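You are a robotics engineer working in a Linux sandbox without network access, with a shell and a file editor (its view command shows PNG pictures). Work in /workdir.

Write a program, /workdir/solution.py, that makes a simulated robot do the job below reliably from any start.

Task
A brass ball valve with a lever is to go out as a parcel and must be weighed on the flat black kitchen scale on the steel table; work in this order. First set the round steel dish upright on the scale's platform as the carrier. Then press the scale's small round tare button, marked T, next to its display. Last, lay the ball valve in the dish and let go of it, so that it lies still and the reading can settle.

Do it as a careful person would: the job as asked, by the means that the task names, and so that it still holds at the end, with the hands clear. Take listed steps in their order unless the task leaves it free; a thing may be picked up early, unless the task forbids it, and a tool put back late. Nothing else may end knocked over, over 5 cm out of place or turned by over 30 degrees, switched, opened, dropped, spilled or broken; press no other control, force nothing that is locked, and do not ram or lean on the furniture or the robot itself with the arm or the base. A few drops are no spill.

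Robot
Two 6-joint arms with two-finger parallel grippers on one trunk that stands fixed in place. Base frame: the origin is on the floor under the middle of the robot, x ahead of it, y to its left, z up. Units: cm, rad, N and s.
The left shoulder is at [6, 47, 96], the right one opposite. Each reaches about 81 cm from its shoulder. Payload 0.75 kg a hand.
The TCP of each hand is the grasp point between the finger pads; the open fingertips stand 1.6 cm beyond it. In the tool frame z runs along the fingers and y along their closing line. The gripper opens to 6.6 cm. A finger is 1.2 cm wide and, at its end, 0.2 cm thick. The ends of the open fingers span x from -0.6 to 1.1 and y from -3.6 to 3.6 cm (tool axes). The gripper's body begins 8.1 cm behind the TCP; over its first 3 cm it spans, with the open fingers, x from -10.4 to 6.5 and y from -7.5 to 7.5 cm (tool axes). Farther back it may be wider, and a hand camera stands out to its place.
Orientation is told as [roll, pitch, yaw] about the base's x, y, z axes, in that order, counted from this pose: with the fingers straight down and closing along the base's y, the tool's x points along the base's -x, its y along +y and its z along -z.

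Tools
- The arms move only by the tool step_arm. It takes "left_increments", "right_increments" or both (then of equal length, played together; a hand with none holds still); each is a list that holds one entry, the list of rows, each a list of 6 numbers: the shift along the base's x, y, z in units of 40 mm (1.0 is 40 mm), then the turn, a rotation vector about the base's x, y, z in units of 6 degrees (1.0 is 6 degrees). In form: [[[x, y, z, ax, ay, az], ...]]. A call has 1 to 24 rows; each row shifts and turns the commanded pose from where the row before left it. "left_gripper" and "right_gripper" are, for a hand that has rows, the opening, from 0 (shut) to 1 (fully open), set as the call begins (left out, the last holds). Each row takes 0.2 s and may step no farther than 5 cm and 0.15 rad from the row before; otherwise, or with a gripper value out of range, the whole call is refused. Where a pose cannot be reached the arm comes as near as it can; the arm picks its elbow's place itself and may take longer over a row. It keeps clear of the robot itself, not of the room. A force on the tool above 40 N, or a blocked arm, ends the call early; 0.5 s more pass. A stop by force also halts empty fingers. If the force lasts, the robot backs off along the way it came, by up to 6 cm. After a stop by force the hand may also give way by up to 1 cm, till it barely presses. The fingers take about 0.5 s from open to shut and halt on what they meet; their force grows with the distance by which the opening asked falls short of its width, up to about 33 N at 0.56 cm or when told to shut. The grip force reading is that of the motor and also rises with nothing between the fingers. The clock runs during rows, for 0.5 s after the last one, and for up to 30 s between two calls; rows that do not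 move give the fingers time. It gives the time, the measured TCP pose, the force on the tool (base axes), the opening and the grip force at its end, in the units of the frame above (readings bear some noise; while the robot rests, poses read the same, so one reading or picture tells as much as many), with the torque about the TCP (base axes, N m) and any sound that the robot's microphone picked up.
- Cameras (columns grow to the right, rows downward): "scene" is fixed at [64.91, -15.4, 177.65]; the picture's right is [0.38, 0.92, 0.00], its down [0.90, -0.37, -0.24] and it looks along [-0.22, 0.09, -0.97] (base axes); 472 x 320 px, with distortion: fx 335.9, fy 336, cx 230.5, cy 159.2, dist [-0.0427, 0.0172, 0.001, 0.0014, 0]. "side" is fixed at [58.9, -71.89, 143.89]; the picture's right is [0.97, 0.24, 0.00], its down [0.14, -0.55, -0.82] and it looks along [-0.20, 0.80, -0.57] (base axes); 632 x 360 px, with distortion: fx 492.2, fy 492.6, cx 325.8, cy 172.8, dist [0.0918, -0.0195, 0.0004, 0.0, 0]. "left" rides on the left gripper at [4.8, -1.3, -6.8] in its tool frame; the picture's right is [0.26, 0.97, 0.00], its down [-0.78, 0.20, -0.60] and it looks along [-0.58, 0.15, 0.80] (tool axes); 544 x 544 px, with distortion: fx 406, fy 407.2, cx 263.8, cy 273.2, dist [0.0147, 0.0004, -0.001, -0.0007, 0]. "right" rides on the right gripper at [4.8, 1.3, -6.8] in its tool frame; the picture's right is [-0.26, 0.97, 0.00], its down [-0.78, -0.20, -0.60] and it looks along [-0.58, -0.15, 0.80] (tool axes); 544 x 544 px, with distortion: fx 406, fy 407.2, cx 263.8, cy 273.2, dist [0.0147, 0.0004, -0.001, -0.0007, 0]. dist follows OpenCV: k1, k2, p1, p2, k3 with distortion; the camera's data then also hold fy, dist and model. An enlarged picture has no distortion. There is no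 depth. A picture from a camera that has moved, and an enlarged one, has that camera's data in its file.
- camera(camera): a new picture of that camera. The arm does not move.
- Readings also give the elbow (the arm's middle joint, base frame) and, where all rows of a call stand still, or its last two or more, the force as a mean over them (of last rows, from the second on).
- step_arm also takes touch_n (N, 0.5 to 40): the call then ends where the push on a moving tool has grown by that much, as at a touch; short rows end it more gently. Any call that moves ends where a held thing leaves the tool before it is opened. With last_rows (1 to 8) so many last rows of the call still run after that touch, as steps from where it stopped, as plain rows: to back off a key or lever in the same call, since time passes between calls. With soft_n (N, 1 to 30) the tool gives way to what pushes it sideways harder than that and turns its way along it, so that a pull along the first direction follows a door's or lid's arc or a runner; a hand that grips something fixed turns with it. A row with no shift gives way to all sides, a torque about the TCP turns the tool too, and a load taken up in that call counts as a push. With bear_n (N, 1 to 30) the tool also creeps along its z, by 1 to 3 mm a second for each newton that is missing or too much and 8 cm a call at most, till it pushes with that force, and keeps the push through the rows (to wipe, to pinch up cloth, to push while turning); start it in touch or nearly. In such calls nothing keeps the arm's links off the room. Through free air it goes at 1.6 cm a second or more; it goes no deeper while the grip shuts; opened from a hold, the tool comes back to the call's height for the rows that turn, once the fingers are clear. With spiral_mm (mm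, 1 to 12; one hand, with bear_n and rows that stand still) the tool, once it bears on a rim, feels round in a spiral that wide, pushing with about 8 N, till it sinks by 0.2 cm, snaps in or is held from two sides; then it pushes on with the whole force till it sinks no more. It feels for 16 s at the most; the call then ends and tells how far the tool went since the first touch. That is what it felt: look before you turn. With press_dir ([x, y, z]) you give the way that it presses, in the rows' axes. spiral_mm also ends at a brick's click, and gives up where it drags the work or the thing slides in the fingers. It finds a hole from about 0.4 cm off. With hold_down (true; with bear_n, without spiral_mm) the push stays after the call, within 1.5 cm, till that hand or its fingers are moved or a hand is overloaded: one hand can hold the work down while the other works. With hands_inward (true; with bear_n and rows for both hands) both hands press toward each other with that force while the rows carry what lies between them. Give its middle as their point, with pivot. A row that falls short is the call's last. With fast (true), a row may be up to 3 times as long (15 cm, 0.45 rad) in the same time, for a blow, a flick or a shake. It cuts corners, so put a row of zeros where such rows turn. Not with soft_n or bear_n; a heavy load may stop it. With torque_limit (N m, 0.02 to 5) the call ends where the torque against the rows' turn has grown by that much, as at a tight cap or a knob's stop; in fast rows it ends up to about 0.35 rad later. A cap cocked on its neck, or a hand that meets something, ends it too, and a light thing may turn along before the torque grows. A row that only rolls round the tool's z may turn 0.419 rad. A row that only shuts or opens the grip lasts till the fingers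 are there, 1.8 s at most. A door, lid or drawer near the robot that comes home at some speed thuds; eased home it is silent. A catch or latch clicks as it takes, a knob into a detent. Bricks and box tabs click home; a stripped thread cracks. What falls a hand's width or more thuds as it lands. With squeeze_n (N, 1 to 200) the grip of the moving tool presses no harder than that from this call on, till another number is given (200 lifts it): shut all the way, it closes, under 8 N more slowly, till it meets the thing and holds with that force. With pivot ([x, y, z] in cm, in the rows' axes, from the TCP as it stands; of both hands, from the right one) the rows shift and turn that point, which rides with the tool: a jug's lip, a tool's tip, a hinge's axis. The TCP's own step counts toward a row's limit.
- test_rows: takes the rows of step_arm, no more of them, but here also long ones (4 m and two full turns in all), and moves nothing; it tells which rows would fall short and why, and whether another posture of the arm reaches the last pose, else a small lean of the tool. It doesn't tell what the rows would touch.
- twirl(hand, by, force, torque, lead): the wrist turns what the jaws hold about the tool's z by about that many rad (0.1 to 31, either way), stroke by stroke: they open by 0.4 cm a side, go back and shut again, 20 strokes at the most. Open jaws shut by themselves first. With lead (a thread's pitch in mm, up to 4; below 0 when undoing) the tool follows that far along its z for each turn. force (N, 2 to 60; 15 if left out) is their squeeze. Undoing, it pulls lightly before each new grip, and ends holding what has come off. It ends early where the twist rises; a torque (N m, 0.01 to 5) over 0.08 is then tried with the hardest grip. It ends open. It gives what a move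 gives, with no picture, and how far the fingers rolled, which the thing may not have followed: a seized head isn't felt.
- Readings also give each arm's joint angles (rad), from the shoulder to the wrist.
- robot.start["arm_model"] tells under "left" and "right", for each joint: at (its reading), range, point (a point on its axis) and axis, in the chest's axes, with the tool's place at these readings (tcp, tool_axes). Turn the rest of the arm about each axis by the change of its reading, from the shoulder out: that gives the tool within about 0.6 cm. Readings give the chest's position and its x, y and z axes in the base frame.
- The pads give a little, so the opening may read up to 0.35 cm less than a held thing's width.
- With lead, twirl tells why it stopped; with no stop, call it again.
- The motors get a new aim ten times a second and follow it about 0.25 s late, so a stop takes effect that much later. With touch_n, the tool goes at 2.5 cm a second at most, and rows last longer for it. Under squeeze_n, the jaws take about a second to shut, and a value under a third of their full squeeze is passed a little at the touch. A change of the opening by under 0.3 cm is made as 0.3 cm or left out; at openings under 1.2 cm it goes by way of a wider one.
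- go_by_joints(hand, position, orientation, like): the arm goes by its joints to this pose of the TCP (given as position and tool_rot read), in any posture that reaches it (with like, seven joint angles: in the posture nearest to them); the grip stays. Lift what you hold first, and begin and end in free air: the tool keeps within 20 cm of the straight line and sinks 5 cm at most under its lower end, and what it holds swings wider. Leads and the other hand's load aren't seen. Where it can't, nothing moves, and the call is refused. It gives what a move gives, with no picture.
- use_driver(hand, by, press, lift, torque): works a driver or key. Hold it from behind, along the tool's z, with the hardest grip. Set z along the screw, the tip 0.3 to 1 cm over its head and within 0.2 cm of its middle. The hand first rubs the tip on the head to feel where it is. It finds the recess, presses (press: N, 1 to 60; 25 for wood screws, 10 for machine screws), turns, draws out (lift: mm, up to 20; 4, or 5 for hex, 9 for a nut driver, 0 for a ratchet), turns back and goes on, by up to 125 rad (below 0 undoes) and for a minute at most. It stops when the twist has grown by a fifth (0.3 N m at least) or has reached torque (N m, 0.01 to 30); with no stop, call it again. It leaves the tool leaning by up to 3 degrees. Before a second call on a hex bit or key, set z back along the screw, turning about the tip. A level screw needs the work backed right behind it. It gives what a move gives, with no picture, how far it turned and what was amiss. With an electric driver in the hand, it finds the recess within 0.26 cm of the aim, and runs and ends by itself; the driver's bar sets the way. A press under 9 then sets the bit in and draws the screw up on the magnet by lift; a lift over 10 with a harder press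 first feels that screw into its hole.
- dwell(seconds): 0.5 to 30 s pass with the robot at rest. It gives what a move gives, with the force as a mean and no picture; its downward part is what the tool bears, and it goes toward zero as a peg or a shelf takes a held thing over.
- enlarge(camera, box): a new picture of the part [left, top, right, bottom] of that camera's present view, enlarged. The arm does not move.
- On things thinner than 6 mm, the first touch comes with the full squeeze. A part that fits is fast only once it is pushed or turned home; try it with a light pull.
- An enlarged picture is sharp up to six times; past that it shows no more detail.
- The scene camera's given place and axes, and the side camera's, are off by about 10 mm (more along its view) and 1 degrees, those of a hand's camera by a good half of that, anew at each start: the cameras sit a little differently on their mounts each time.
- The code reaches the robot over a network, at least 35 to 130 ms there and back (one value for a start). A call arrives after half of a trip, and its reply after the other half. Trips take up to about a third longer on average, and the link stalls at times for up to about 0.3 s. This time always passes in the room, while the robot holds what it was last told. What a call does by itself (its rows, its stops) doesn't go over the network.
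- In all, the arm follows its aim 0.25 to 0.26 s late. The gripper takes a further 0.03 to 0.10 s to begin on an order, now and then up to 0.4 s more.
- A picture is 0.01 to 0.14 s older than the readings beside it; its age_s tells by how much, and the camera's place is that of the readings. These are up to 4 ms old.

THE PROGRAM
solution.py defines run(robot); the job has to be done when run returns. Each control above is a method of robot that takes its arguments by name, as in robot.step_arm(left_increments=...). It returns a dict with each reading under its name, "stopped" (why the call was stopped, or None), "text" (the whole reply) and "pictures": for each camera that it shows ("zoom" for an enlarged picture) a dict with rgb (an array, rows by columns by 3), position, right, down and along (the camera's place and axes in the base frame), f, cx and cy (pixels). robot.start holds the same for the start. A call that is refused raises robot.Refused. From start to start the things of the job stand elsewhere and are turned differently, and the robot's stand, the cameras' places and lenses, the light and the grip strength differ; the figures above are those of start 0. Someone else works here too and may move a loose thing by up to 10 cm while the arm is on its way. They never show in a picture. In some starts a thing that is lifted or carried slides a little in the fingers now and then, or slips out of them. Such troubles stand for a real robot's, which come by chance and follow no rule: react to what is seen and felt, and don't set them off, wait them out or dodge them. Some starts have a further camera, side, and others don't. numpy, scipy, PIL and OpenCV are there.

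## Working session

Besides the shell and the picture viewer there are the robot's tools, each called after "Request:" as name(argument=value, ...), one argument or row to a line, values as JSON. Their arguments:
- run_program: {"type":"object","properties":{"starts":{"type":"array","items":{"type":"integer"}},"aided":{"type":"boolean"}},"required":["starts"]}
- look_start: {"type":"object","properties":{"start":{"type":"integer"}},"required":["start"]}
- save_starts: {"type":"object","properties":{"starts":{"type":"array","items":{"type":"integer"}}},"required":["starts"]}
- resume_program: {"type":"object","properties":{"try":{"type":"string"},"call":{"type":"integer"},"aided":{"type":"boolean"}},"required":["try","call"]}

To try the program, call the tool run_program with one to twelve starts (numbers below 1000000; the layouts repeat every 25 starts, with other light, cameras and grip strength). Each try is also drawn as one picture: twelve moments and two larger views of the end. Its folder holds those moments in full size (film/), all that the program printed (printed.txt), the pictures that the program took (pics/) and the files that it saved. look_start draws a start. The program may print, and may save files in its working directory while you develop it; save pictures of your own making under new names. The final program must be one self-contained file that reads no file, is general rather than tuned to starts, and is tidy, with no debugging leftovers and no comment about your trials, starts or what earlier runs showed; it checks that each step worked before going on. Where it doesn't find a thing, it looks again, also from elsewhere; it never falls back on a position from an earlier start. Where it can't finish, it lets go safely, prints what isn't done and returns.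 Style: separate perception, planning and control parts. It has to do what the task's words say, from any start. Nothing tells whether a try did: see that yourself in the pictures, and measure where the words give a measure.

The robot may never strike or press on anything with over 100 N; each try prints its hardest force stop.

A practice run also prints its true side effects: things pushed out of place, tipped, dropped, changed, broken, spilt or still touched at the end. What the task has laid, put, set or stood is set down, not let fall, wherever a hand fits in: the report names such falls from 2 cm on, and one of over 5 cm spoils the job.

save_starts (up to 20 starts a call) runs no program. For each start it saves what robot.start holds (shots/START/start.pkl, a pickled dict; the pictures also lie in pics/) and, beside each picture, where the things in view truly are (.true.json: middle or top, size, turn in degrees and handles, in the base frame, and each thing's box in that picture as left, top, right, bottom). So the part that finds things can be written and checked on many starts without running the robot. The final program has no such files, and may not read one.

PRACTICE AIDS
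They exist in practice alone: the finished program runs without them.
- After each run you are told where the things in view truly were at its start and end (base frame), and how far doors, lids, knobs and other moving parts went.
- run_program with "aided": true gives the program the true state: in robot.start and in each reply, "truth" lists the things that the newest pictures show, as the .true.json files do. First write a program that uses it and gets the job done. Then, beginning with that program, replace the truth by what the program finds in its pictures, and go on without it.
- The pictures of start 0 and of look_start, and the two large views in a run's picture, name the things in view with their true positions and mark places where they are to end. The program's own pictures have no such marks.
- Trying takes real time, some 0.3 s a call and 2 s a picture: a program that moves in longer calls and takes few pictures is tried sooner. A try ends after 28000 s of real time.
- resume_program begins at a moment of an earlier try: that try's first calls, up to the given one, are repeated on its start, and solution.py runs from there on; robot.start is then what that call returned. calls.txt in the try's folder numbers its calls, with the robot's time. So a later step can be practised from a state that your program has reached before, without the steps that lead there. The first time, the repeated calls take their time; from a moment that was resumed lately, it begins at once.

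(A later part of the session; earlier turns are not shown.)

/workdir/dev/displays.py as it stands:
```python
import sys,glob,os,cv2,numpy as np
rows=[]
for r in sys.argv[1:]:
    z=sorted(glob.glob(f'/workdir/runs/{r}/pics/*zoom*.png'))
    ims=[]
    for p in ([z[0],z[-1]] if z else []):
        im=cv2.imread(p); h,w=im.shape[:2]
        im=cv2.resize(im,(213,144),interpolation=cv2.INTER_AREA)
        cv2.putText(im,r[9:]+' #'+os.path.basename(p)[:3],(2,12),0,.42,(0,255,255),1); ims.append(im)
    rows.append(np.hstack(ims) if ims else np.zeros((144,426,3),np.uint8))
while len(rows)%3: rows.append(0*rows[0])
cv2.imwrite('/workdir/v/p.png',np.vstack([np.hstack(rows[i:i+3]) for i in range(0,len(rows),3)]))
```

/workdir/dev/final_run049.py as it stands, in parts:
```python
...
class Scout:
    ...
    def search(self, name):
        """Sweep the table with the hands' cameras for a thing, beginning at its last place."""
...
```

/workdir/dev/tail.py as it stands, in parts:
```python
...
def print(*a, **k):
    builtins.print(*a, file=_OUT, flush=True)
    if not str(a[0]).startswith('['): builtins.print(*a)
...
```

```bash
cd /workdir; sed -n 330,600p src/c_planning.py; cat src/d_control.py
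```

```text
def crowding(world, before, after):
    """The cost of the valve's coming up against other things as it swings on the table."""
    needed = np.minimum(world.room_for("valve", before), 0.6)
    return 8.0 * (needed - world.room_for("valve", after)).clip(0)


def handling_strain(arm, world, grip, places, taking=False, final=False):
    """The strain of taking a thing at these places, or of setting it down there."""
    tools = places @ (grip.take if taking else grip.hold)
    poses = np.stack([tools, grip.raised(tools, final), backed_off(tools)])
    if not taking:
        return strain(arm, world, poses, grip.release).max(0)
    if grip.name == "dish":
        return strain(arm, world, poses, grip.opening).max(0)
    return (strain(arm, world, poses, grip.opening, daring=True).max(0)
            + crowding(world, places, tools @ inverse(grip.hold)))


def final_places(world, name):
    """Where the thing may end, and how much less each place is liked than the very middle."""
    yaws = np.arange(0, 360, 10) * DEG
    if name == "dish":
        return shift(*apply(world.scale, PAN)) @ turn("z", yaws), 0 * yaws
    yaw, along, across = grid(yaws, (-0.9, 0.0, 0.9), (-1.2, 0.0, 1.2))
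    middle = shift(*origin(world.dish)[:2], world.valve_height(world.dish))
    return middle @ turn("z", yaw) @ shift(along, across, 0), 1.5 * along ** 2 + 0.5 * across ** 2


def spare_places(arms, world, name):
    """Free places on the table where one hand can leave a thing for the other, with their doubt."""
    low, high = world.proven_top
    x, y = grid(*(np.arange(first + 4.0, last - 4.0, 2.0) for first, last in zip(low, high)))
    places = shift(x, y, world.table + VALVE_BORE_HEIGHT * (name == "valve"))
    places = (places[:, None] @ turn("z", np.arange(0, 360, 15) * DEG)).reshape(-1, 4, 4)
    balls, radius = thing_balls(name)
    points, room = apply(places, balls), world.room_for(name, places)
    overhang = np.maximum(low - points[..., :2], points[..., :2] - high).max((1, 2)) + radius
    doubt = barrier(2.0 - room, 0.8) + barrier(overhang - 2.0, 1.2)
    if name == "valve":  # it rolls if it falls, so it is best kept well inside the table's edge
        doubt += 0.15 * (overhang + 8.0).clip(0)
    farness = np.max([distance(places, shift(*arm.shoulder)) for arm in arms.values()], 0)
    chosen = [index for index in np.argsort(farness + 3 * doubt) if room[index] > 1.2][:1000]
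    return places[chosen], doubt[chosen]


@dataclass
class Transfer:
    hand: str
    grip: Grip
    place: np.ndarray
    final: bool
    cost: float


class TransferPlanner:
    """Chooses hand, grip and place that bring a thing to its goal, or where another hand can.

    With aside, the thing is only put out of the way.
    """
    RELAY_COST = 5.0

    def __init__(self, arms, world, name, aside=False):
        self.arms, self.world, self.name, self.aside = arms, world.without(name), name, aside
        self.pose = getattr(world, name)
        self.as_set_down = world.carried_to(name, np.eye(4))
        self.finals, self.final_doubt = final_places(world, name)
        self.spares, self.spare_doubt = spare_places(arms, world, name)

    def costs(self, hand, grip, places, taking=False, final=False):
        cost = handling_strain(self.arms[hand], self.world, grip, places, taking, final)
        return np.where(cost < STRAIN_LIMIT, cost, np.inf)

    def swing(self, hand, grip, places):
        """The cost of carrying to these places, by the way and by the roll of the wrist."""
        arm = self.arms[hand]
        first, last = (arm.joints(arm.as_read(tools))[..., 5]
                       for tools in (level_frame(self.pose) @ grip.lift, places @ grip.hold))
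        roll = abs(last - first)
        return np.where(roll < 3.2, 0.2 * roll + 0.02 * distance(self.pose, places), np.inf)

    def finish(self, hand, grip, onward=False):
        cost = np.full(len(self.finals), np.inf)
        if grip.steep:
            cost = self.costs(hand, grip, self.finals, final=True) + self.final_doubt
            cost += 0.0 if onward else self.swing(hand, grip, self.finals)
        return Transfer(hand, grip, self.finals[cost.argmin()], True, cost.min())

    def onward(self):
        """For each spare place, the least cost of going on from there to the goal."""
        onward = np.full(len(self.spares), 2 * STRAIN_LIMIT if self.aside else np.inf)
        grips = grips_for(self.name, self.as_set_down, plain=True)
        for hand, grip in itertools.product(self.arms, grips):
            rest = grip.doubt + self.finish(hand, grip, onward=True).cost
            better = onward > rest
            onward[better] = np.minimum(
                onward[better], rest + self.costs(hand, grip, self.spares[better], taking=True))
        return onward

    def relay(self, hand, grip):
        rest = self.onward + self.spare_doubt + self.swing(hand, grip, self.spares)
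        useful = np.argsort(rest)[:max(1, np.isfinite(rest).sum())]
        cost = self.RELAY_COST + rest[useful] + self.costs(hand, grip, self.spares[useful])
        return Transfer(hand, grip, self.spares[useful[cost.argmin()]], False, cost.min())

    def plan(self, favourite=None):
        """The best transfer from where the thing is, or None; its cost is that of the taking."""
        takes = [(grip.doubt + float(self.costs(hand, grip, level_frame(self.pose), taking=True)),
                  hand, grip) for hand in self.arms for grip in grips_for(self.name, self.pose)]
        takes.sort(key=lambda take: take[0])
        ways = [] if self.aside else [(self.finish, 0.0)]
        ways += [(self.relay, self.RELAY_COST)] if len(self.spares) else []
        best, least = None, np.inf
        for (way, floor), (cost, hand, grip) in itertools.product(ways, takes):
            bonus = 1.5 * (hand == favourite)
            if cost + floor - bonus < least:
                transfer = way(hand, grip)
                if cost + transfer.cost - bonus < least:
                    best, least = replace(transfer, cost=cost), cost + transfer.cost - bonus
        return best


@dataclass
class Spin:
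    """A push of the shut fingers that swings the valve round on its foot."""
    hand: str
    path: np.ndarray  # tool poses in the valve's level frame; the first is clear of the valve
    cost: float  # of the push and of taking the valve afterward


def valve_pushes():
    """Contacts on the valve's nuts and ends (x inward), and the poses that pushes lead it through.

    The valve turns about a point beyond its middle, the farther out the less leverage a push has.
    """
    contacts = [shift(x, side * VALVE_FLAT, -0.2) @ turn("z", -side * np.pi / 2)
                for x in (-3.3, 3.3) for side in (-1, 1)]
    contacts += [turn("z", end) @ shift(-VALVE_HALF, 0, -0.2) for end in (0, np.pi)]
    pushes = []
    for contact, slant in itertools.product(contacts, (-35 * DEG, 0.0, 35 * DEG)):
        force = (contact @ turn("z", slant))[:3, 0]
        leverage = np.cross(origin(contact), force)[2]
        if abs(leverage) > 2.0:
            centre = shift(*np.cross((0, 0, VALVE_DRAG_RADIUS ** 2 / leverage), force))
            for arc in np.sign(leverage) * np.arange(25, 90, 15) * DEG:
                swing = turn("z", np.linspace(0, arc, 6))
                pushes.append((contact, centre @ swing @ inverse(centre)))
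    return map(np.array, zip(*pushes))


def taking_outlook(arms, world, places):
    """The cost of taking the valve at these places, rising gently where it is out of reach."""
    others = world.without("valve")
    cost = np.min([grip.doubt + handling_strain(arm, others, grip, places, taking=True)
                   for arm in arms.values() for grip in valve_grips(world.valve)], 0)
    return np.minimum(cost, 8.0) + 4.0 * np.log(np.maximum(cost / 8.0, 1.0))


def plan_spin(arms, world):
    """The push that best turns the valve to where a hand can take it, or None."""
    frame, others = level_frame(world.valve), world.without("valve")
    contacts, motions = valve_pushes()
    outlook = taking_outlook(arms, world, frame @ motions[:, -2:]).mean(1)
    outlook += 0.5 * abs(heading(motions[:, -1])) + crowding(world, frame, frame @ motions).max(1)

    push, way, lean = grid(range(len(contacts)), np.arange(-30, 31, 10) * DEG,
                           np.r_[25:50:8, 52:59:2] * DEG)
    frames = frame @ motions[push][:, [0, *range(6)]]
    tips = frames @ contacts[push, None] @ shift(np.r_[-2.2, [-0.3] * 6], 0, 0)
    into_valve = inverse(frames @ inverse(frame) @ world.valve)
    fingers = finger_corners(0.0, np.arange(6.0)).reshape(-1, 3)
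    spins = []
    for hand, arm in arms.items():
        direction = arm.bearing(frame) + way
        axes = leaning(direction, lean)[:, None]
        tools = shift(*np.moveaxis(origin(tips), -1, 0)) @ axes @ FINGERTIP
        entry = np.stack([tools[:, 0], backed_off(tools[:, 0])], 1)
        cost = np.c_[strain(arm, world, entry, 0.0, daring=True),
                     strain(arm, others, tools, 0.0, daring=True)].max(1)
        facing = np.cos(heading(tips) - direction[:, None]).min(1)
        lever = gap_to_lever(apply(into_valve @ tools, fingers)).min((1, 2))
        cost[(cost > STRAIN_LIMIT) | (facing < 0.25) | (lever < 0.4)] = np.inf
        cost = 0.5 * cost + outlook[push] + way ** 2
        spins.append(Spin(hand, inverse(frame) @ tools[cost.argmin()], cost.min()))
    best = min(spins, key=lambda spin: spin.cost)
    return best if np.isfinite(best.cost) else None


def plan_handling(arms, world, name, aside=False, spins=0, favourite=None):
    """The Transfer to make next, a Spin where the valve lies too awkwardly for one, or None.

    The more spins there have been, the more another one has to gain.
    """
    transfer = TransferPlanner(arms, world, name, aside).plan(favourite)
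    bar = min(transfer.cost, 12.0) - 2.5 * (1 + spins) if transfer else np.inf
    spin = plan_spin(arms, world) if name == "valve" and bar > 3.5 else None
    return spin if spin and spin.cost < bar else transfer


def plan_press(arms, world):
    """The hand and the tool's pose with the shut fingers' tip on the tare button."""
    options = []
    for hand, arm in arms.items():
        button = world.scale @ shift(*BUTTON)
        way, lean = grid(np.arange(-60, 61, 15) * DEG, np.arange(0, 41, 5) * DEG)
        tools = shift(*origin(button)) @ leaning(arm.bearing(button) + way, lean) @ FINGERTIP
        cost = strain(arm, world, np.stack([tools, shift(0, 0, 4.0) @ tools]), 0.0).max(0)
        cost += 0.3 * way ** 2 + 4 * lean ** 2
        options.append((cost.min(), hand, tools[cost.argmin()]))
    cost, hand, tool = min(options, key=lambda option: option[0])
    if cost > STRAIN_LIMIT:
        raise Setback("no hand reaches the tare button")
    return hand, tool


def plan_viewpoint(arm, world, mount, target, reach, like=None):
    """A tool pose from which the camera sees a point from about reach cm, above the fingertips."""
    way, lean, factor = grid(np.arange(-90, 91, 15) * DEG, np.arange(-20, 46, 5) * DEG,
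                             (1, 1.2, 1.5, 1.9))
    place = shift(*target)
    in_tool = apply(mount, np.outer(reach * factor, (-0.03, -0.19, 0.98)))
    tools = place @ leaning(arm.bearing(place) + way, lean) @ shift(*-in_tool.T)
    cost = strain(arm, world, tools, FULL_OPENING, margin=2.5) + 2 * (factor - 1) + 1.5 * lean ** 2
    sight = np.linspace(origin(tools @ mount), target, 14, axis=1)
    cost += barrier(2.0 - World(bottle=world.bottle).gap_to_things(sight[:, :-4]).min(1), 1.0)
    cost += 0.4 * (abs(way) if like is None else angle_between(like, tools))
    if cost.min() > STRAIN_LIMIT:
        raise Setback("no place to look from")
    return tools[cost.argmin()]


def plan_route(arm, world, start, goal, opening, load=None):
    """Tool poses to pass on the way to a goal. A carried thing stays level and low."""
    random = np.random.default_rng(0)
    steps = np.linspace(0, 1, 13)[1:]
    margin = 0.0 if load else 1.0
    ends = strain(arm, world, np.stack([start, goal]), opening, margin, load)
    for stops, count in ((1, 300), (2, 1500)):
        boldness = np.linspace(0, 1, count)[:, None, None]
        vias = blend(start, goal, np.sort(random.uniform(0.1, 0.9, (count, stops))))
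        vias[..., :3, 3] += boldness * random.normal((0, 0, 2), (10, 10, 4), (count, stops, 3))
        tilt = 0.0 if load else 0.3
        twists = boldness * random.normal(0, (tilt, tilt, 0.9 * stops), (count, stops, 3))
        knots = np.array([(start, *between, goal) for between in twisted(vias, twists)])
        paths = blend(knots[:, :-1, None], knots[:, 1:, None], steps).reshape(count, -1, 4, 4)
        strains = strain(arm, world, paths, opening, margin, load)
        legs = (np.linalg.norm(np.diff(origin(knots), axis=1), axis=-1)
                + 10 * angle_between(knots[:, :-1], knots[:, 1:]))
        rise = paths[..., 2, 3] - min(start[2, 3], goal[2, 3])
        effort = strains + (0.5 * rise if load else 0.0)
        cost = ((1 + effort.reshape(count, stops + 1, -1).mean(-1)) * legs).sum(1)
        cost[strains.max(1) > max(STRAIN_LIMIT / 2, 1.3 * ends.max())] = np.inf
        if np.isfinite(cost.min()):
            return list(knots[cost.argmin(), 1:])
    raise Setback("no free way for the hand")


# ======================================================================================== Control

class Arm(Linkage):
    """Moves one hand. Each joint is aimed past its goal by what it gives to weight and friction."""
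    SLACK = np.array([0.002, 0.0, 0.007, 0.002, 0.004, 0.002])
    SAG, LOAD_SAG, SHOULDER_SLACK = 5.9e-4, 2.0e-4, 4.2e-4  # for each cm that the wrist is out

    def __init__(self, robot, hand):
        side = 1 if hand == "left" else -1
        super().__init__(np.add(robot.start["chest position"], (6.0, 47.0 * side, 0.0)))
        self.robot, self.hand = robot, hand
        self.home = shift(29.0, 33.0 * side, 110.0) @ leaning(0.0, 0.0)
        self.state = robot.start
        self.opening = FULL_OPENING
        self.loaded = False
        self.stalls = self.clicks = 0
        self.rebase()

    def measured(self):
        pose = shift(*self.state[f"{self.hand}_position"])
        pose[:3, :3] = Rotation.from_euler("xyz", self.state[f"{self.hand}_tool_rot"]).as_matrix()
        return pose @ turn("y", np.pi)

    def pose(self):
        return twisted(self.measured(), self.skew)

    def width(self):
        return self.state[f"{self.hand}_gripper_width"]

    def holds_something(self):
        return self.opening == 0.0 and self.width() > 0.1

    def overshot(self, joints):
        """The pose to aim at so that the joints come to rest at these angles."""
        out = self.UPPER_ARM * np.cos(joints[1]) + self.FOREARM * np.cos(joints[1] - joints[2])
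        give = self.SLACK * self.way
        give[1] = out * (self.SAG + self.LOAD_SAG * self.loaded + self.SHOULDER_SLACK * self.way[1])
        return self.reading(joints + give)

    def rebase(self):
        """Take the commanded pose to lie where the tool is, as it does after a stop."""
        self.aim, self.way = self.measured(), np.zeros(6)
        neutral = self.overshot(self.joints(self.aim))
        self.offset = origin(self.aim) - origin(neutral)
        self.tilt = inverse(shift(*self.offset) @ neutral) @ self.aim

    def aims_for(self, tools, since):
        """The commands that make the tool pass these poses, coming from the pose since."""
        last, aims = self.joints(self.as_read(since)), []
        for joints in self.joints(self.as_read(tools)):
            moving = abs(joints - last) > 0.0015
            self.way = np.where(moving, np.sign(joints - last), self.way)
            last = np.where(moving, joints, last)
            aims.append(shift(*self.offset) @ self.overshot(joints) @ self.tilt)
        return aims

    def send(self, aims, **options):
        """Command the tool through these poses, a row for each; tells whether it got through.

        With the arm stretched, the joints' friction alone may read as an overload and stall it.
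        A few such stalls leave the caller to go on; any other stop is a setback.
        """
        rows = []
        for aim in aims:
            step, twist = origin(aim) - origin(self.aim), rotation_between(self.aim, aim)
            count = 1 + int(max(np.linalg.norm(step) / 4.5, np.linalg.norm(twist) / 0.14))
            rows += [(np.r_[step / 4.0, twist / (6 * DEG)] / count).tolist()] * count
            self.aim = aim
        for first in range(0, len(rows), 24):
            options[f"{self.hand}_increments"] = [rows[first:first + 24]]
            self.state = self.robot.step_arm(**options)
            self.clicks += "click" in str(self.state.get("heard"))
            stop = self.state["stopped"]
            if stop or "out of reach" in self.state["text"]:
                self.rebase()
                self.stalls += 1
                if stop and "force" in stop and self.stretch(self.aim) > 53 and self.stalls <= 6:
                    return False
                self.stalls = 0
                raise Setback(f"the {self.hand} arm was held up: {stop or 'out of reach'}")
        self.stalls = 0
        return True

    def glide(self, knots, pace):
        """Command a smooth way through the poses, at about pace cm a row."""
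        ends = np.stack([self.pose(), *knots])
        shifts = np.linalg.norm(np.diff(origin(ends), axis=0), axis=1)
        turns = angle_between(ends[:-1], ends[1:])
        legs = np.maximum(shifts / pace, turns / min(0.1, 0.06 * pace)) + 1e-6
        marks = np.r_[0, np.cumsum(legs)]
        even = np.linspace(0, 1, int(1.25 * marks[-1]) + 2)[1:]
        along = marks[-1] * (even - 0.4 * np.sin(2 * np.pi * even) / (2 * np.pi))
        leg = np.searchsorted(marks, along).clip(1, len(legs)) - 1
        tools = blend(ends[leg], ends[leg + 1], (along - marks[leg]) / legs[leg])
        while not self.send(self.aims_for(np.concatenate([tools, tools[-1:]]), self.pose())):
            tools = tools[np.linalg.norm(origin(tools) - origin(self.pose()), axis=1).argmin():]

    def move(self, knots, pace, tolerance=np.inf):
        """Go through the poses and learn from the miss; try twice more to get within tolerance."""
        goal = knots[-1]
        for attempt in range(3):
            self.glide([goal] if attempt else knots, pace)
            miss = origin(goal) - origin(self.pose())
            if np.linalg.norm(miss) > (1.6 if attempt == 2 else 3.5):
                raise Setback(f"the {self.hand} hand did not get to its goal")
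            self.offset += 0.7 * miss
            askew = inverse(shift(*miss) @ self.pose()) @ goal
            self.tilt = self.tilt @ blend(np.eye(4), askew, 0.7)
            if np.linalg.norm(miss) < tolerance:
                return

    def feel_down(self, lowest, press):
        """Sink toward a pose, till the tool meets something and stays press cm behind its aim."""
        last = self.pose()
        for above in np.arange(last[2, 3] - lowest[2, 3] - 0.4, -press - 0.4, -0.4):
            goal = shift(0, 0, above) @ lowest
            self.send(self.aims_for(blend(last, goal, (0.5, 1.0)), last))
            last, miss = goal, origin(goal) - origin(self.pose())
            if -miss[2] > press:
                return
            if -miss[2] < 0.3:
                self.offset[:2] += 0.4 * miss[:2]

    def ease(self):
        """Stop pressing and bearing, without moving."""
        self.way, self.loaded = np.zeros(6), False
        self.send(self.aims_for(self.pose()[None], self.pose()))

    def set_opening(self, opening):
        if opening != self.opening or (opening and abs(self.width() - opening) > 0.5):
            self.opening = opening
            while not self.send([self.aim] * 4, **{f"{self.hand}_gripper": opening / FULL_OPENING}):
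                continue


class Body:
    """Both arms, moved along planned routes through the world as it is believed to be."""

    def __init__(self, robot, world):
        self.arms = {hand: Arm(robot, hand) for hand in HANDS}
        self.world = world

    def clicks(self):
        return sum(arm.clicks for arm in self.arms.values())

    def nearest_arm(self, pose):
        return min(self.arms.values(), key=lambda arm: distance(pose, shift(*arm.shoulder)))

    def travel(self, arm, goal, load=None, tolerance=np.inf):
        if load:
            others = self.world.without(load.name)
            route = plan_route(arm, others, arm.pose(), goal, arm.width(), load)
        else:
            route = plan_route(arm, self.world, arm.pose(), goal, arm.opening)
        arm.move(route, 1.6 if load else 3.0, tolerance)

    def go_home(self):
        for arm in self.arms.values():
            if np.linalg.norm(origin(arm.pose()) - origin(arm.home)) > 3:
                self.travel(arm, arm.home)
            arm.set_opening(FULL_OPENING)
```

```bash
cd /workdir; python -c "
import random; random.seed(20261224); print([473]+[random.randrange(1000,1000000) for _ in range(11)])"; cmp solution.py dev/final_run049.py && echo same; python - <<'EOF'
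import ast,re
s=open('/workdir/solution.py').read(); t=ast.parse(s)
names=[n.name for n in ast.walk(t) if isinstance(n,(ast.FunctionDef,ast.ClassDef))]
names+=[x.id for n in t.body if isinstance(n,ast.Assign) for tg in n.targets for x in ast.walk(tg) if isinstance(x,ast.Name)]
print('used once only:',[n for n in set(names) if len(re.findall(r'\b'+n+r'\b',s))<2])
print([l for l in s.splitlines() if re.search(r'#.*\b(start \d|run\d|trial|tried|debug|TODO)',l)])
EOF
```

```text
[473, 121071, 412754, 898981, 796310, 518685, 632147, 542356, 290091, 33227, 329099, 900843]
same
used once only: []
[]
```

Request:
run_program(
  starts=[473,121071,412754,898981,796310,518685,632147,542356,290091,33227,329099,900843],
)

```text
start 473: the program ran to its end; ended at 256 s after 150 calls; force stops 0; side effects: none; picture: runs/051_start473/film.png
truly, at the start (base frame, cm): steel parts dish middle [44.4, -14.6, 87.1], turned 34.0 degrees; kitchen scale pan top [59.2, 18.0, 86.8], turned -90.0 degrees; kitchen scale tare button middle [48.8, 12.5, 86.9], slid to -0.0 (shut 0.0, open 0.2); ball valve middle [65.4, 3.3, 87.2], turned -120.0 degrees; stirring rod middle [50.0, -36.5, 85.3], turned 4.0 degrees; kitchen scale middle [57.4, 18.0, 85.9], turned -90.0 degrees; ball valve lever middle [64.6, 2.0, 89.8], turned to 0.0 degrees (shut 90.0, open 0.0); safety goggles middle [44.0, -48.0, 88.7], turned -70.0 degrees
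truly, at the end (base frame, cm): steel parts dish middle [59.0, 17.2, 88.9], turned 40.0 degrees; kitchen scale pan top [59.2, 18.0, 86.8], turned -90.0 degrees; kitchen scale tare button middle [48.8, 12.5, 86.9], slid to -0.0 (shut 0.0, open 0.2); ball valve middle [59.3, 16.9, 90.4], turned -51.0 degrees; safety goggles middle [44.0, -48.0, 88.7], turned -70.0 degrees; stirring rod middle [50.0, -36.5, 85.3], turned 4.0 degrees; ball valve lever middle [60.2, 15.8, 93.0], turned to 0.0 degrees (shut 90.0, open 0.0); kitchen scale middle [57.4, 18.0, 85.9], turned -90.0 degrees; lab beaker middle [59.8, -50.0, 89.7], turned 0.0 degrees
truly, parts that move: kitchen scale tare button slides from 0 (shut) to 2 (open) mm: -0 at the start, -0 to 2 on the way, -0 at the end; ball valve lever turns from 90 (shut) to 0 (open) degrees: 0 at the start, 0 to 0 on the way, 0 at the end
Done: the valve lies in the dish on the tared scale.

start 121071: the program ran to its end; ended at 292 s after 176 calls; force stops 0; side effects: none; picture: runs/051_start121071/film.png
truly, at the start (base frame, cm): steel parts dish middle [40.6, -18.4, 87.1], turned 99.0 degrees; kitchen scale pan top [53.8, 7.4, 86.8], turned -90.0 degrees; kitchen scale tare button middle [43.4, 1.9, 86.9], slid to -0.0 (shut 0.0, open 0.2); ball valve middle [66.2, -8.5, 87.2], turned -12.0 degrees; kitchen scale middle [52.0, 7.4, 85.9], turned -90.0 degrees; stirring rod middle [50.0, -41.5, 85.3], turned 4.0 degrees; safety goggles middle [44.0, -53.0, 88.7], turned -70.0 degrees
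truly, at the end (base frame, cm): steel parts dish middle [54.3, 7.8, 88.9], turned 149.0 degrees; kitchen scale pan top [53.8, 7.4, 86.8], turned -90.0 degrees; kitchen scale tare button middle [43.4, 1.9, 86.9], slid to -0.0 (shut 0.0, open 0.2); ball valve middle [55.4, 7.7, 90.4], turned -10.0 degrees; safety goggles middle [44.0, -53.0, 88.7], turned -70.0 degrees; stirring rod middle [50.0, -41.5, 85.3], turned 4.0 degrees; ball valve lever middle [56.9, 7.4, 93.0], turned to 0.0 degrees (shut 90.0, open 0.0); kitchen scale middle [52.0, 7.4, 85.9], turned -90.0 degrees; lab beaker middle [59.8, -55.0, 89.7], turned 0.0 degrees
truly, parts that move: kitchen scale tare button slides from 0 (shut) to 2 (open) mm: -0 at the start, -0 to 2 on the way, -0 at the end; ball valve lever turns from 90 (shut) to 0 (open) degrees: 0 at the start, 0 to 0 on the way, 0 at the end
Setback: the dish is not where it was seen
Done: the valve lies in the dish on the tared scale.

start 412754: the program ran to its end; ended at 264 s after 154 calls; force stops 0; side effects: none; picture: runs/051_start412754/film.png
truly, at the start (base frame, cm): steel parts dish middle [41.6, -22.7, 87.1], turned -38.0 degrees; kitchen scale pan top [53.8, 11.2, 86.8], turned -90.0 degrees; kitchen scale tare button middle [43.4, 5.7, 86.9], slid to -0.0 (shut 0.0, open 0.2); ball valve middle [58.4, -30.0, 87.2], turned -1.0 degrees; stirring rod middle [50.0, -36.5, 85.3], turned 4.0 degrees; safety goggles middle [44.0, -48.0, 88.7], turned -70.0 degrees; ball valve lever middle [59.9, -30.0, 89.8], turned to 0.0 degrees (shut 90.0, open 0.0); kitchen scale middle [52.0, 11.2, 85.9], turned -90.0 degrees; lab beaker middle [59.8, -50.0, 89.7], turned 0.0 degrees; washing-up liquid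 middle [72.0, -32.8, 96.2], turned -90.0 degrees
truly, at the end (base frame, cm): steel parts dish middle [54.5, 11.5, 88.9], turned -24.0 degrees; kitchen scale pan top [53.8, 11.2, 86.8], turned -90.0 degrees; kitchen scale tare button middle [43.4, 5.7, 86.9], slid to -0.0 (shut 0.0, open 0.2); ball valve middle [55.6, 11.0, 90.4], turned -18.0 degrees; safety goggles middle [44.0, -48.0, 88.7], turned -70.0 degrees; stirring rod middle [50.0, -36.5, 85.3], turned 4.0 degrees; kitchen scale middle [52.0, 11.2, 85.9], turned -90.0 degrees; ball valve lever middle [57.0, 10.5, 93.0], turned to 0.0 degrees (shut 90.0, open 0.0); lab beaker middle [59.8, -50.0, 89.7], turned 0.0 degrees
truly, parts that move: kitchen scale tare button slides from 0 (shut) to 2 (open) mm: -0 at the start, -0 to 2 on the way, -0 at the end; ball valve lever turns from 90 (shut) to 0 (open) degrees: 0 at the start, 0 to 0 on the way, 0 at the end
Setback: the dish is not where it was seen
Done: the valve lies in the dish on the tared scale.

start 898981: the program ran to its end; ended at 250 s after 148 calls; force stops 0; side effects: none; picture: runs/051_start898981/film.png
truly, at the start (base frame, cm): steel parts dish middle [48.3, -4.9, 87.1], turned 131.0 degrees; kitchen scale pan top [53.8, 15.6, 86.8], turned -90.0 degrees; kitchen scale tare button middle [43.4, 10.1, 86.9], slid to -0.0 (shut 0.0, open 0.2); ball valve middle [66.3, -13.3, 87.2], turned -120.0 degrees; kitchen scale middle [52.0, 15.6, 85.9], turned -90.0 degrees; ball valve lever middle [65.6, -14.6, 89.8], turned to 0.0 degrees (shut 90.0, open 0.0); stirring rod middle [50.0, -46.5, 85.3], turned 4.0 degrees; washing-up liquid middle [72.0, -28.4, 96.2], turned -90.0 degrees
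truly, at the end (base frame, cm): steel parts dish middle [53.0, 14.7, 88.9], turned 151.0 degrees; kitchen scale pan top [53.8, 15.6, 86.8], turned -90.0 degrees; kitchen scale tare button middle [43.4, 10.1, 86.9], slid to -0.0 (shut 0.0, open 0.2); ball valve middle [52.9, 14.4, 90.4], turned -63.0 degrees; stirring rod middle [50.0, -46.5, 85.3], turned 4.0 degrees; safety goggles middle [44.0, -58.0, 88.7], turned -70.0 degrees; ball valve lever middle [53.6, 13.0, 93.0], turned to 0.0 degrees (shut 90.0, open 0.0); kitchen scale middle [52.0, 15.6, 85.9], turned -90.0 degrees
truly, parts that move: kitchen scale tare button slides from 0 (shut) to 2 (open) mm: -0 at the start, -0 to 2 on the way, -0 at the end; ball valve lever turns from 90 (shut) to 0 (open) degrees: 0 at the start, 0 to 0 on the way, 0 at the end
Setback: the valve is not where it was seen
Done: the valve lies in the dish on the tared scale.

start 796310: the program ran to its end; ended at 209 s after 126 calls; force stops 0; side effects: none; picture: runs/051_start796310/film.png
truly, at the start (base frame, cm): steel parts dish middle [44.1, 0.9, 87.1], turned -97.0 degrees; kitchen scale pan top [58.8, 21.7, 86.8], turned -90.0 degrees; kitchen scale tare button middle [48.4, 16.2, 86.9], slid to -0.0 (shut 0.0, open 0.2); ball valve middle [53.2, -12.4, 87.2], turned 29.0 degrees; kitchen scale middle [57.0, 21.7, 85.9], turned -90.0 degrees; ball valve lever middle [54.5, -11.7, 89.8], turned to 0.0 degrees (shut 90.0, open 0.0)
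truly, at the end (base frame, cm): steel parts dish middle [58.8, 21.6, 88.9], turned -76.0 degrees; kitchen scale pan top [58.8, 21.7, 86.8], turned -90.0 degrees; kitchen scale tare button middle [48.4, 16.2, 86.9], slid to -0.0 (shut 0.0, open 0.2); ball valve middle [59.0, 21.4, 90.4], turned 19.0 degrees; safety goggles middle [49.0, -53.0, 88.7], turned -70.0 degrees; ball valve lever middle [60.4, 21.9, 93.0], turned to 0.0 degrees (shut 90.0, open 0.0); stirring rod middle [55.0, -41.5, 85.3], turned 4.0 degrees; kitchen scale middle [57.0, 21.7, 85.9], turned -90.0 degrees
truly, parts that move: kitchen scale tare button slides from 0 (shut) to 2 (open) mm: -0 at the start, -0 to 2 on the way, -0 at the end; ball valve lever turns from 90 (shut) to 0 (open) degrees: 0 at the start, 0 to 0 on the way, 0 at the end
Setback: the dish is not where it was seen
Done: the valve lies in the dish on the tared scale.

start 518685: the program ran to its end; ended at 192 s after 117 calls; force stops 0; side effects: none; picture: runs/051_start518685/film.png
truly, at the start (base frame, cm): steel parts dish middle [44.1, 0.9, 87.1], turned -97.0 degrees; kitchen scale pan top [58.8, 21.7, 86.8], turned -90.0 degrees; kitchen scale tare button middle [48.4, 16.2, 86.9], slid to -0.0 (shut 0.0, open 0.2); ball valve middle [53.2, -12.4, 87.2], turned 29.0 degrees; kitchen scale middle [57.0, 21.7, 85.9], turned -90.0 degrees; ball valve lever middle [54.5, -11.7, 89.8], turned to 0.0 degrees (shut 90.0, open 0.0)
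truly, at the end (base frame, cm): steel parts dish middle [58.8, 21.6, 88.9], turned -74.0 degrees; kitchen scale pan top [58.8, 21.7, 86.8], turned -90.0 degrees; kitchen scale tare button middle [48.4, 16.2, 86.9], slid to -0.0 (shut 0.0, open 0.2); ball valve middle [59.2, 21.6, 90.4], turned 21.0 degrees; safety goggles middle [49.0, -53.0, 88.7], turned -70.0 degrees; ball valve lever middle [60.6, 22.1, 93.0], turned to 0.0 degrees (shut 90.0, open 0.0); stirring rod middle [55.0, -41.5, 85.3], turned 4.0 degrees; kitchen scale middle [57.0, 21.7, 85.9], turned -90.0 degrees
truly, parts that move: kitchen scale tare button slides from 0 (shut) to 2 (open) mm: -0 at the start, -0 to 2 on the way, -0 at the end; ball valve lever turns from 90 (shut) to 0 (open) degrees: 0 at the start, 0 to 0 on the way, 0 at the end
Done: the valve lies in the dish on the tared scale.

start 632147: the program ran to its end; ended at 317 s after 176 calls; force stops 0; side effects: none; picture: runs/051_start632147/film.png
truly, at the start (base frame, cm): steel parts dish middle [39.7, -17.1, 87.1], turned -120.0 degrees; kitchen scale pan top [61.6, 8.0, 86.8], turned -90.0 degrees; kitchen scale tare button middle [51.2, 2.5, 86.9], slid to -0.0 (shut 0.0, open 0.2); ball valve middle [68.3, -10.3, 87.2], turned 0.0 degrees; stirring rod middle [50.0, -46.5, 85.3], turned 4.0 degrees; kitchen scale middle [59.8, 8.0, 85.9], turned -90.0 degrees; ball valve lever middle [69.8, -10.3, 89.8], turned to 0.0 degrees (shut 90.0, open 0.0); safety goggles middle [44.0, -58.0, 88.7], turned -70.0 degrees
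truly, at the end (base frame, cm): steel parts dish middle [61.6, 7.8, 88.9], turned -78.0 degrees; kitchen scale pan top [61.6, 8.0, 86.8], turned -90.0 degrees; kitchen scale tare button middle [51.2, 2.5, 86.9], slid to -0.0 (shut 0.0, open 0.2); ball valve middle [63.3, 6.7, 90.4], turned -29.0 degrees; stirring rod middle [50.0, -46.5, 85.3], turned 4.0 degrees; safety goggles middle [44.0, -58.0, 88.7], turned -70.0 degrees
truly, parts that move: kitchen scale tare button slides from 0 (shut) to 2 (open) mm: -0 at the start, -0 to 2 on the way, -0 at the end; ball valve lever turns from 90 (shut) to 0 (open) degrees: 0 at the start, 0 to 0 on the way, 0 at the end
Setback: the right arm was held up: stopped in row 6 (right hand): the held thing left the tool; the commanded pose is now the measured one
Setback: the right arm was held up: stopped in row 6 (right hand): the held thing left the tool; the commanded pose is now the measured one
Done: the valve lies in the dish on the tared scale.

start 542356: the program ran to its end; ended at 197 s after 125 calls; force stops 0; side effects: none; picture: runs/051_start542356/film.png
truly, at the start (base frame, cm): steel parts dish middle [48.3, -4.9, 87.1], turned 131.0 degrees; kitchen scale pan top [53.8, 15.6, 86.8], turned -90.0 degrees; kitchen scale tare button middle [43.4, 10.1, 86.9], slid to -0.0 (shut 0.0, open 0.2); ball valve middle [66.3, -13.3, 87.2], turned -120.0 degrees; kitchen scale middle [52.0, 15.6, 85.9], turned -90.0 degrees; ball valve lever middle [65.6, -14.6, 89.8], turned to 0.0 degrees (shut 90.0, open 0.0)
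truly, at the end (base frame, cm): steel parts dish middle [53.0, 14.8, 88.9], turned 150.0 degrees; kitchen scale pan top [53.8, 15.6, 86.8], turned -90.0 degrees; kitchen scale tare button middle [43.4, 10.1, 86.9], slid to -0.0 (shut 0.0, open 0.2); ball valve middle [53.7, 13.8, 90.4], turned -53.0 degrees; stirring rod middle [50.0, -46.5, 85.3], turned 4.0 degrees; safety goggles middle [44.0, -58.0, 88.7], turned -70.0 degrees; ball valve lever middle [54.6, 12.6, 93.0], turned to 0.0 degrees (shut 90.0, open 0.0); kitchen scale middle [52.0, 15.6, 85.9], turned -90.0 degrees
truly, parts that move: kitchen scale tare button slides from 0 (shut) to 2 (open) mm: -0 at the start, -0 to 2 on the way, -0 at the end; ball valve lever turns from 90 (shut) to 0 (open) degrees: 0 at the start, 0 to 0 on the way, 0 at the end
Done: the valve lies in the dish on the tared scale.

start 290091: the program ran to its end; ended at 328 s after 182 calls; force stops 0; side effects: none; picture: runs/051_start290091/film.png
truly, at the start (base frame, cm): steel parts dish middle [45.3, -5.5, 87.1], turned -121.0 degrees; kitchen scale pan top [50.5, 18.0, 86.8], turned -90.0 degrees; kitchen scale tare button middle [40.1, 12.5, 86.9], slid to -0.0 (shut 0.0, open 0.2); ball valve middle [65.1, -7.5, 87.2], turned 53.0 degrees; kitchen scale middle [48.7, 18.0, 85.9], turned -90.0 degrees; ball valve lever middle [66.0, -6.3, 89.8], turned to 0.0 degrees (shut 90.0, open 0.0); stirring rod middle [50.0, -36.5, 85.3], turned 4.0 degrees
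truly, at the end (base frame, cm): steel parts dish middle [50.5, 17.4, 88.9], turned -95.0 degrees; kitchen scale pan top [50.5, 18.0, 86.8], turned -90.0 degrees; kitchen scale tare button middle [40.1, 12.5, 86.9], slid to -0.0 (shut 0.0, open 0.2); ball valve middle [50.5, 17.3, 90.4], turned 139.0 degrees; safety goggles middle [44.0, -48.0, 88.7], turned -70.0 degrees; ball valve lever middle [49.4, 18.3, 93.0], turned to 0.0 degrees (shut 90.0, open 0.0); stirring rod middle [50.0, -36.5, 85.3], turned 4.0 degrees; kitchen scale middle [48.7, 18.0, 85.9], turned -90.0 degrees; lab beaker middle [59.8, -50.0, 89.7], turned 0.0 degrees; washing-up liquid middle [68.7, -26.0, 96.2], turned -90.0 degrees
truly, parts that move: kitchen scale tare button slides from 0 (shut) to 2 (open) mm: -0 at the start, -0 to 2 on the way, -0 at the end; ball valve lever turns from 90 (shut) to 0 (open) degrees: 0 at the start, 0 to 0 on the way, 0 at the end
Setback: the dish is not where it was seen
Setback: the right arm was held up: stopped in row 6 (right hand): the held thing left the tool; the commanded pose is now the measured one
Setback: the left arm was held up: stopped in row 1 (left hand): the held thing left the tool; the commanded pose is now the measured one
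Setback: the valve slipped as it was lifted
Done: the valve lies in the dish on the tared scale.

start 33227: the program ran to its end; ended at 140 s after 81 calls; force stops 0; side effects: none; picture: runs/051_start33227/film.png
truly, at the start (base frame, cm): steel parts dish middle [38.7, -8.0, 87.1], turned -115.0 degrees; kitchen scale pan top [53.8, 23.4, 86.8], turned -90.0 degrees; kitchen scale tare button middle [43.4, 17.9, 86.9], slid to -0.0 (shut 0.0, open 0.2); ball valve middle [61.6, 7.3, 87.2], turned -44.0 degrees; kitchen scale middle [52.0, 23.4, 85.9], turned -90.0 degrees; ball valve lever middle [62.7, 6.3, 89.8], turned to 0.0 degrees (shut 90.0, open 0.0)
truly, at the end (base frame, cm): steel parts dish middle [53.8, 22.8, 88.9], turned -95.0 degrees; kitchen scale pan top [53.8, 23.4, 86.8], turned -90.0 degrees; kitchen scale tare button middle [43.4, 17.9, 86.9], slid to -0.0 (shut 0.0, open 0.2); ball valve middle [54.4, 22.6, 90.4], turned -11.0 degrees; safety goggles middle [44.0, -53.0, 88.7], turned -70.0 degrees; ball valve lever middle [55.9, 22.3, 93.0], turned to -0.0 degrees (shut 90.0, open 0.0); stirring rod middle [50.0, -41.5, 85.3], turned 4.0 degrees; kitchen scale middle [52.0, 23.4, 85.9], turned -90.0 degrees; lab beaker middle [59.8, -55.0, 89.7], turned 0.0 degrees
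truly, parts that move: kitchen scale tare button slides from 0 (shut) to 2 (open) mm: -0 at the start, -0 to 2 on the way, -0 at the end; ball valve lever turns from 90 (shut) to 0 (open) degrees: 0 at the start, 0 to 0 on the way, -0 at the end
Done: the valve lies in the dish on the tared scale.

start 329099: the program ran to its end; ended at 167 s after 105 calls; force stops 0; side effects: none; picture: runs/051_start329099/film.png
truly, at the start (base frame, cm): steel parts dish middle [45.6, -23.8, 87.1], turned -82.0 degrees; kitchen scale pan top [53.8, 2.5, 86.8], turned -90.0 degrees; kitchen scale tare button middle [43.4, -3.0, 86.9], slid to -0.0 (shut 0.0, open 0.2); ball valve middle [71.8, -30.9, 87.2], turned -52.0 degrees; kitchen scale middle [52.0, 2.5, 85.9], turned -90.0 degrees; stirring rod middle [50.0, -56.5, 85.3], turned 4.0 degrees
truly, at the end (base frame, cm): steel parts dish middle [54.1, 2.7, 88.9], turned -33.0 degrees; kitchen scale pan top [53.8, 2.5, 86.8], turned -90.0 degrees; kitchen scale tare button middle [43.4, -3.0, 86.9], slid to -0.0 (shut 0.0, open 0.2); ball valve middle [54.4, 3.0, 90.4], turned 40.0 degrees; stirring rod middle [50.0, -56.5, 85.3], turned 4.0 degrees; ball valve lever middle [55.6, 3.9, 93.0], turned to 0.0 degrees (shut 90.0, open 0.0); safety goggles middle [44.0, -68.0, 88.7], turned -70.0 degrees
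truly, parts that move: kitchen scale tare button slides from 0 (shut) to 2 (open) mm: -0 at the start, -0 to 2 on the way, -0 at the end; ball valve lever turns from 90 (shut) to 0 (open) degrees: 0 at the start, 0 to 0 on the way, 0 at the end
Done: the valve lies in the dish on the tared scale.

start 900843: the program ran to its end; ended at 199 s after 122 calls; force stops 0; side effects: none; picture: runs/051_start900843/film.png
truly, at the start (base frame, cm): steel parts dish middle [39.8, -4.8, 87.1], turned 93.0 degrees; kitchen scale pan top [53.8, 28.6, 86.8], turned -90.0 degrees; kitchen scale tare button middle [43.4, 23.1, 86.9], slid to -0.0 (shut 0.0, open 0.2); ball valve middle [62.6, -5.3, 87.2], turned 162.0 degrees; ball valve lever middle [61.2, -4.8, 89.8], turned to 0.0 degrees (shut 90.0, open 0.0); kitchen scale middle [52.0, 28.6, 85.9], turned -90.0 degrees; stirring rod middle [50.0, -31.5, 85.3], turned 4.0 degrees; safety goggles middle [44.0, -43.0, 88.7], turned -70.0 degrees
truly, at the end (base frame, cm): steel parts dish middle [54.4, 28.9, 88.9], turned 133.0 degrees; kitchen scale pan top [53.8, 28.6, 86.8], turned -90.0 degrees; kitchen scale tare button middle [43.4, 23.1, 86.9], slid to -0.0 (shut 0.0, open 0.2); ball valve middle [54.5, 28.8, 90.4], turned -58.0 degrees; safety goggles middle [44.0, -43.0, 88.7], turned -70.0 degrees; ball valve lever middle [55.3, 27.5, 93.0], turned to 0.0 degrees (shut 90.0, open 0.0); stirring rod middle [50.0, -31.5, 85.3], turned 4.0 degrees; kitchen scale middle [52.0, 28.6, 85.9], turned -90.0 degrees; lab beaker middle [59.8, -45.0, 89.7], turned 0.0 degrees; copper elbow middle [46.0, -65.0, 86.2], turned -160.0 degrees
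truly, parts that move: kitchen scale tare button slides from 0 (shut) to 2 (open) mm: -0 at the start, -0 to 2 on the way, -0 at the end; ball valve lever turns from 90 (shut) to 0 (open) degrees: 0 at the start, 0 to 0 on the way, 0 at the end
Done: the valve lies in the dish on the tared scale.
```

```bash
cd /workdir; python dev/displays.py $(cd runs; ls -d 051_*); python - <<'EOF'
import cv2,numpy as np
ims=[cv2.imread(f'runs/051_start{s}/film.png')[:600] for s in (632147,290091)]
cv2.imwrite('v/q.png',np.vstack(ims))
EOF
ls runs/051_start290091/pics | grep png | tr '\n' ' '
```

```text
000_left.png 000_right.png 000_scene.png 000_side.png 004_scene.png 005_left.png 007_right.png 009_left.png 014_right.png 016_scene.png 017_side.png 018_scene.png 019_left.png 020_right.png 023_left.png 027_left.png 032_scene.png 035_left.png 039_left.png 041_left.png 048_left.png 066_scene.png 068_left.png 072_left.png 085_zoom.png 086_scene.png 088_right.png 091_right.png 093_right.png 096_right.png 107_scene.png 109_right.png 112_right.png 114_right.png 116_right.png 140_scene.png 142_left.png 144_left.png 146_left.png 160_scene.png 162_left.png 164_left.png 166_left.png 179_scene.png 181_left.png 183_left.png 185_left.png 191_left.png 213_scene.png 215_zoom.png 
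```

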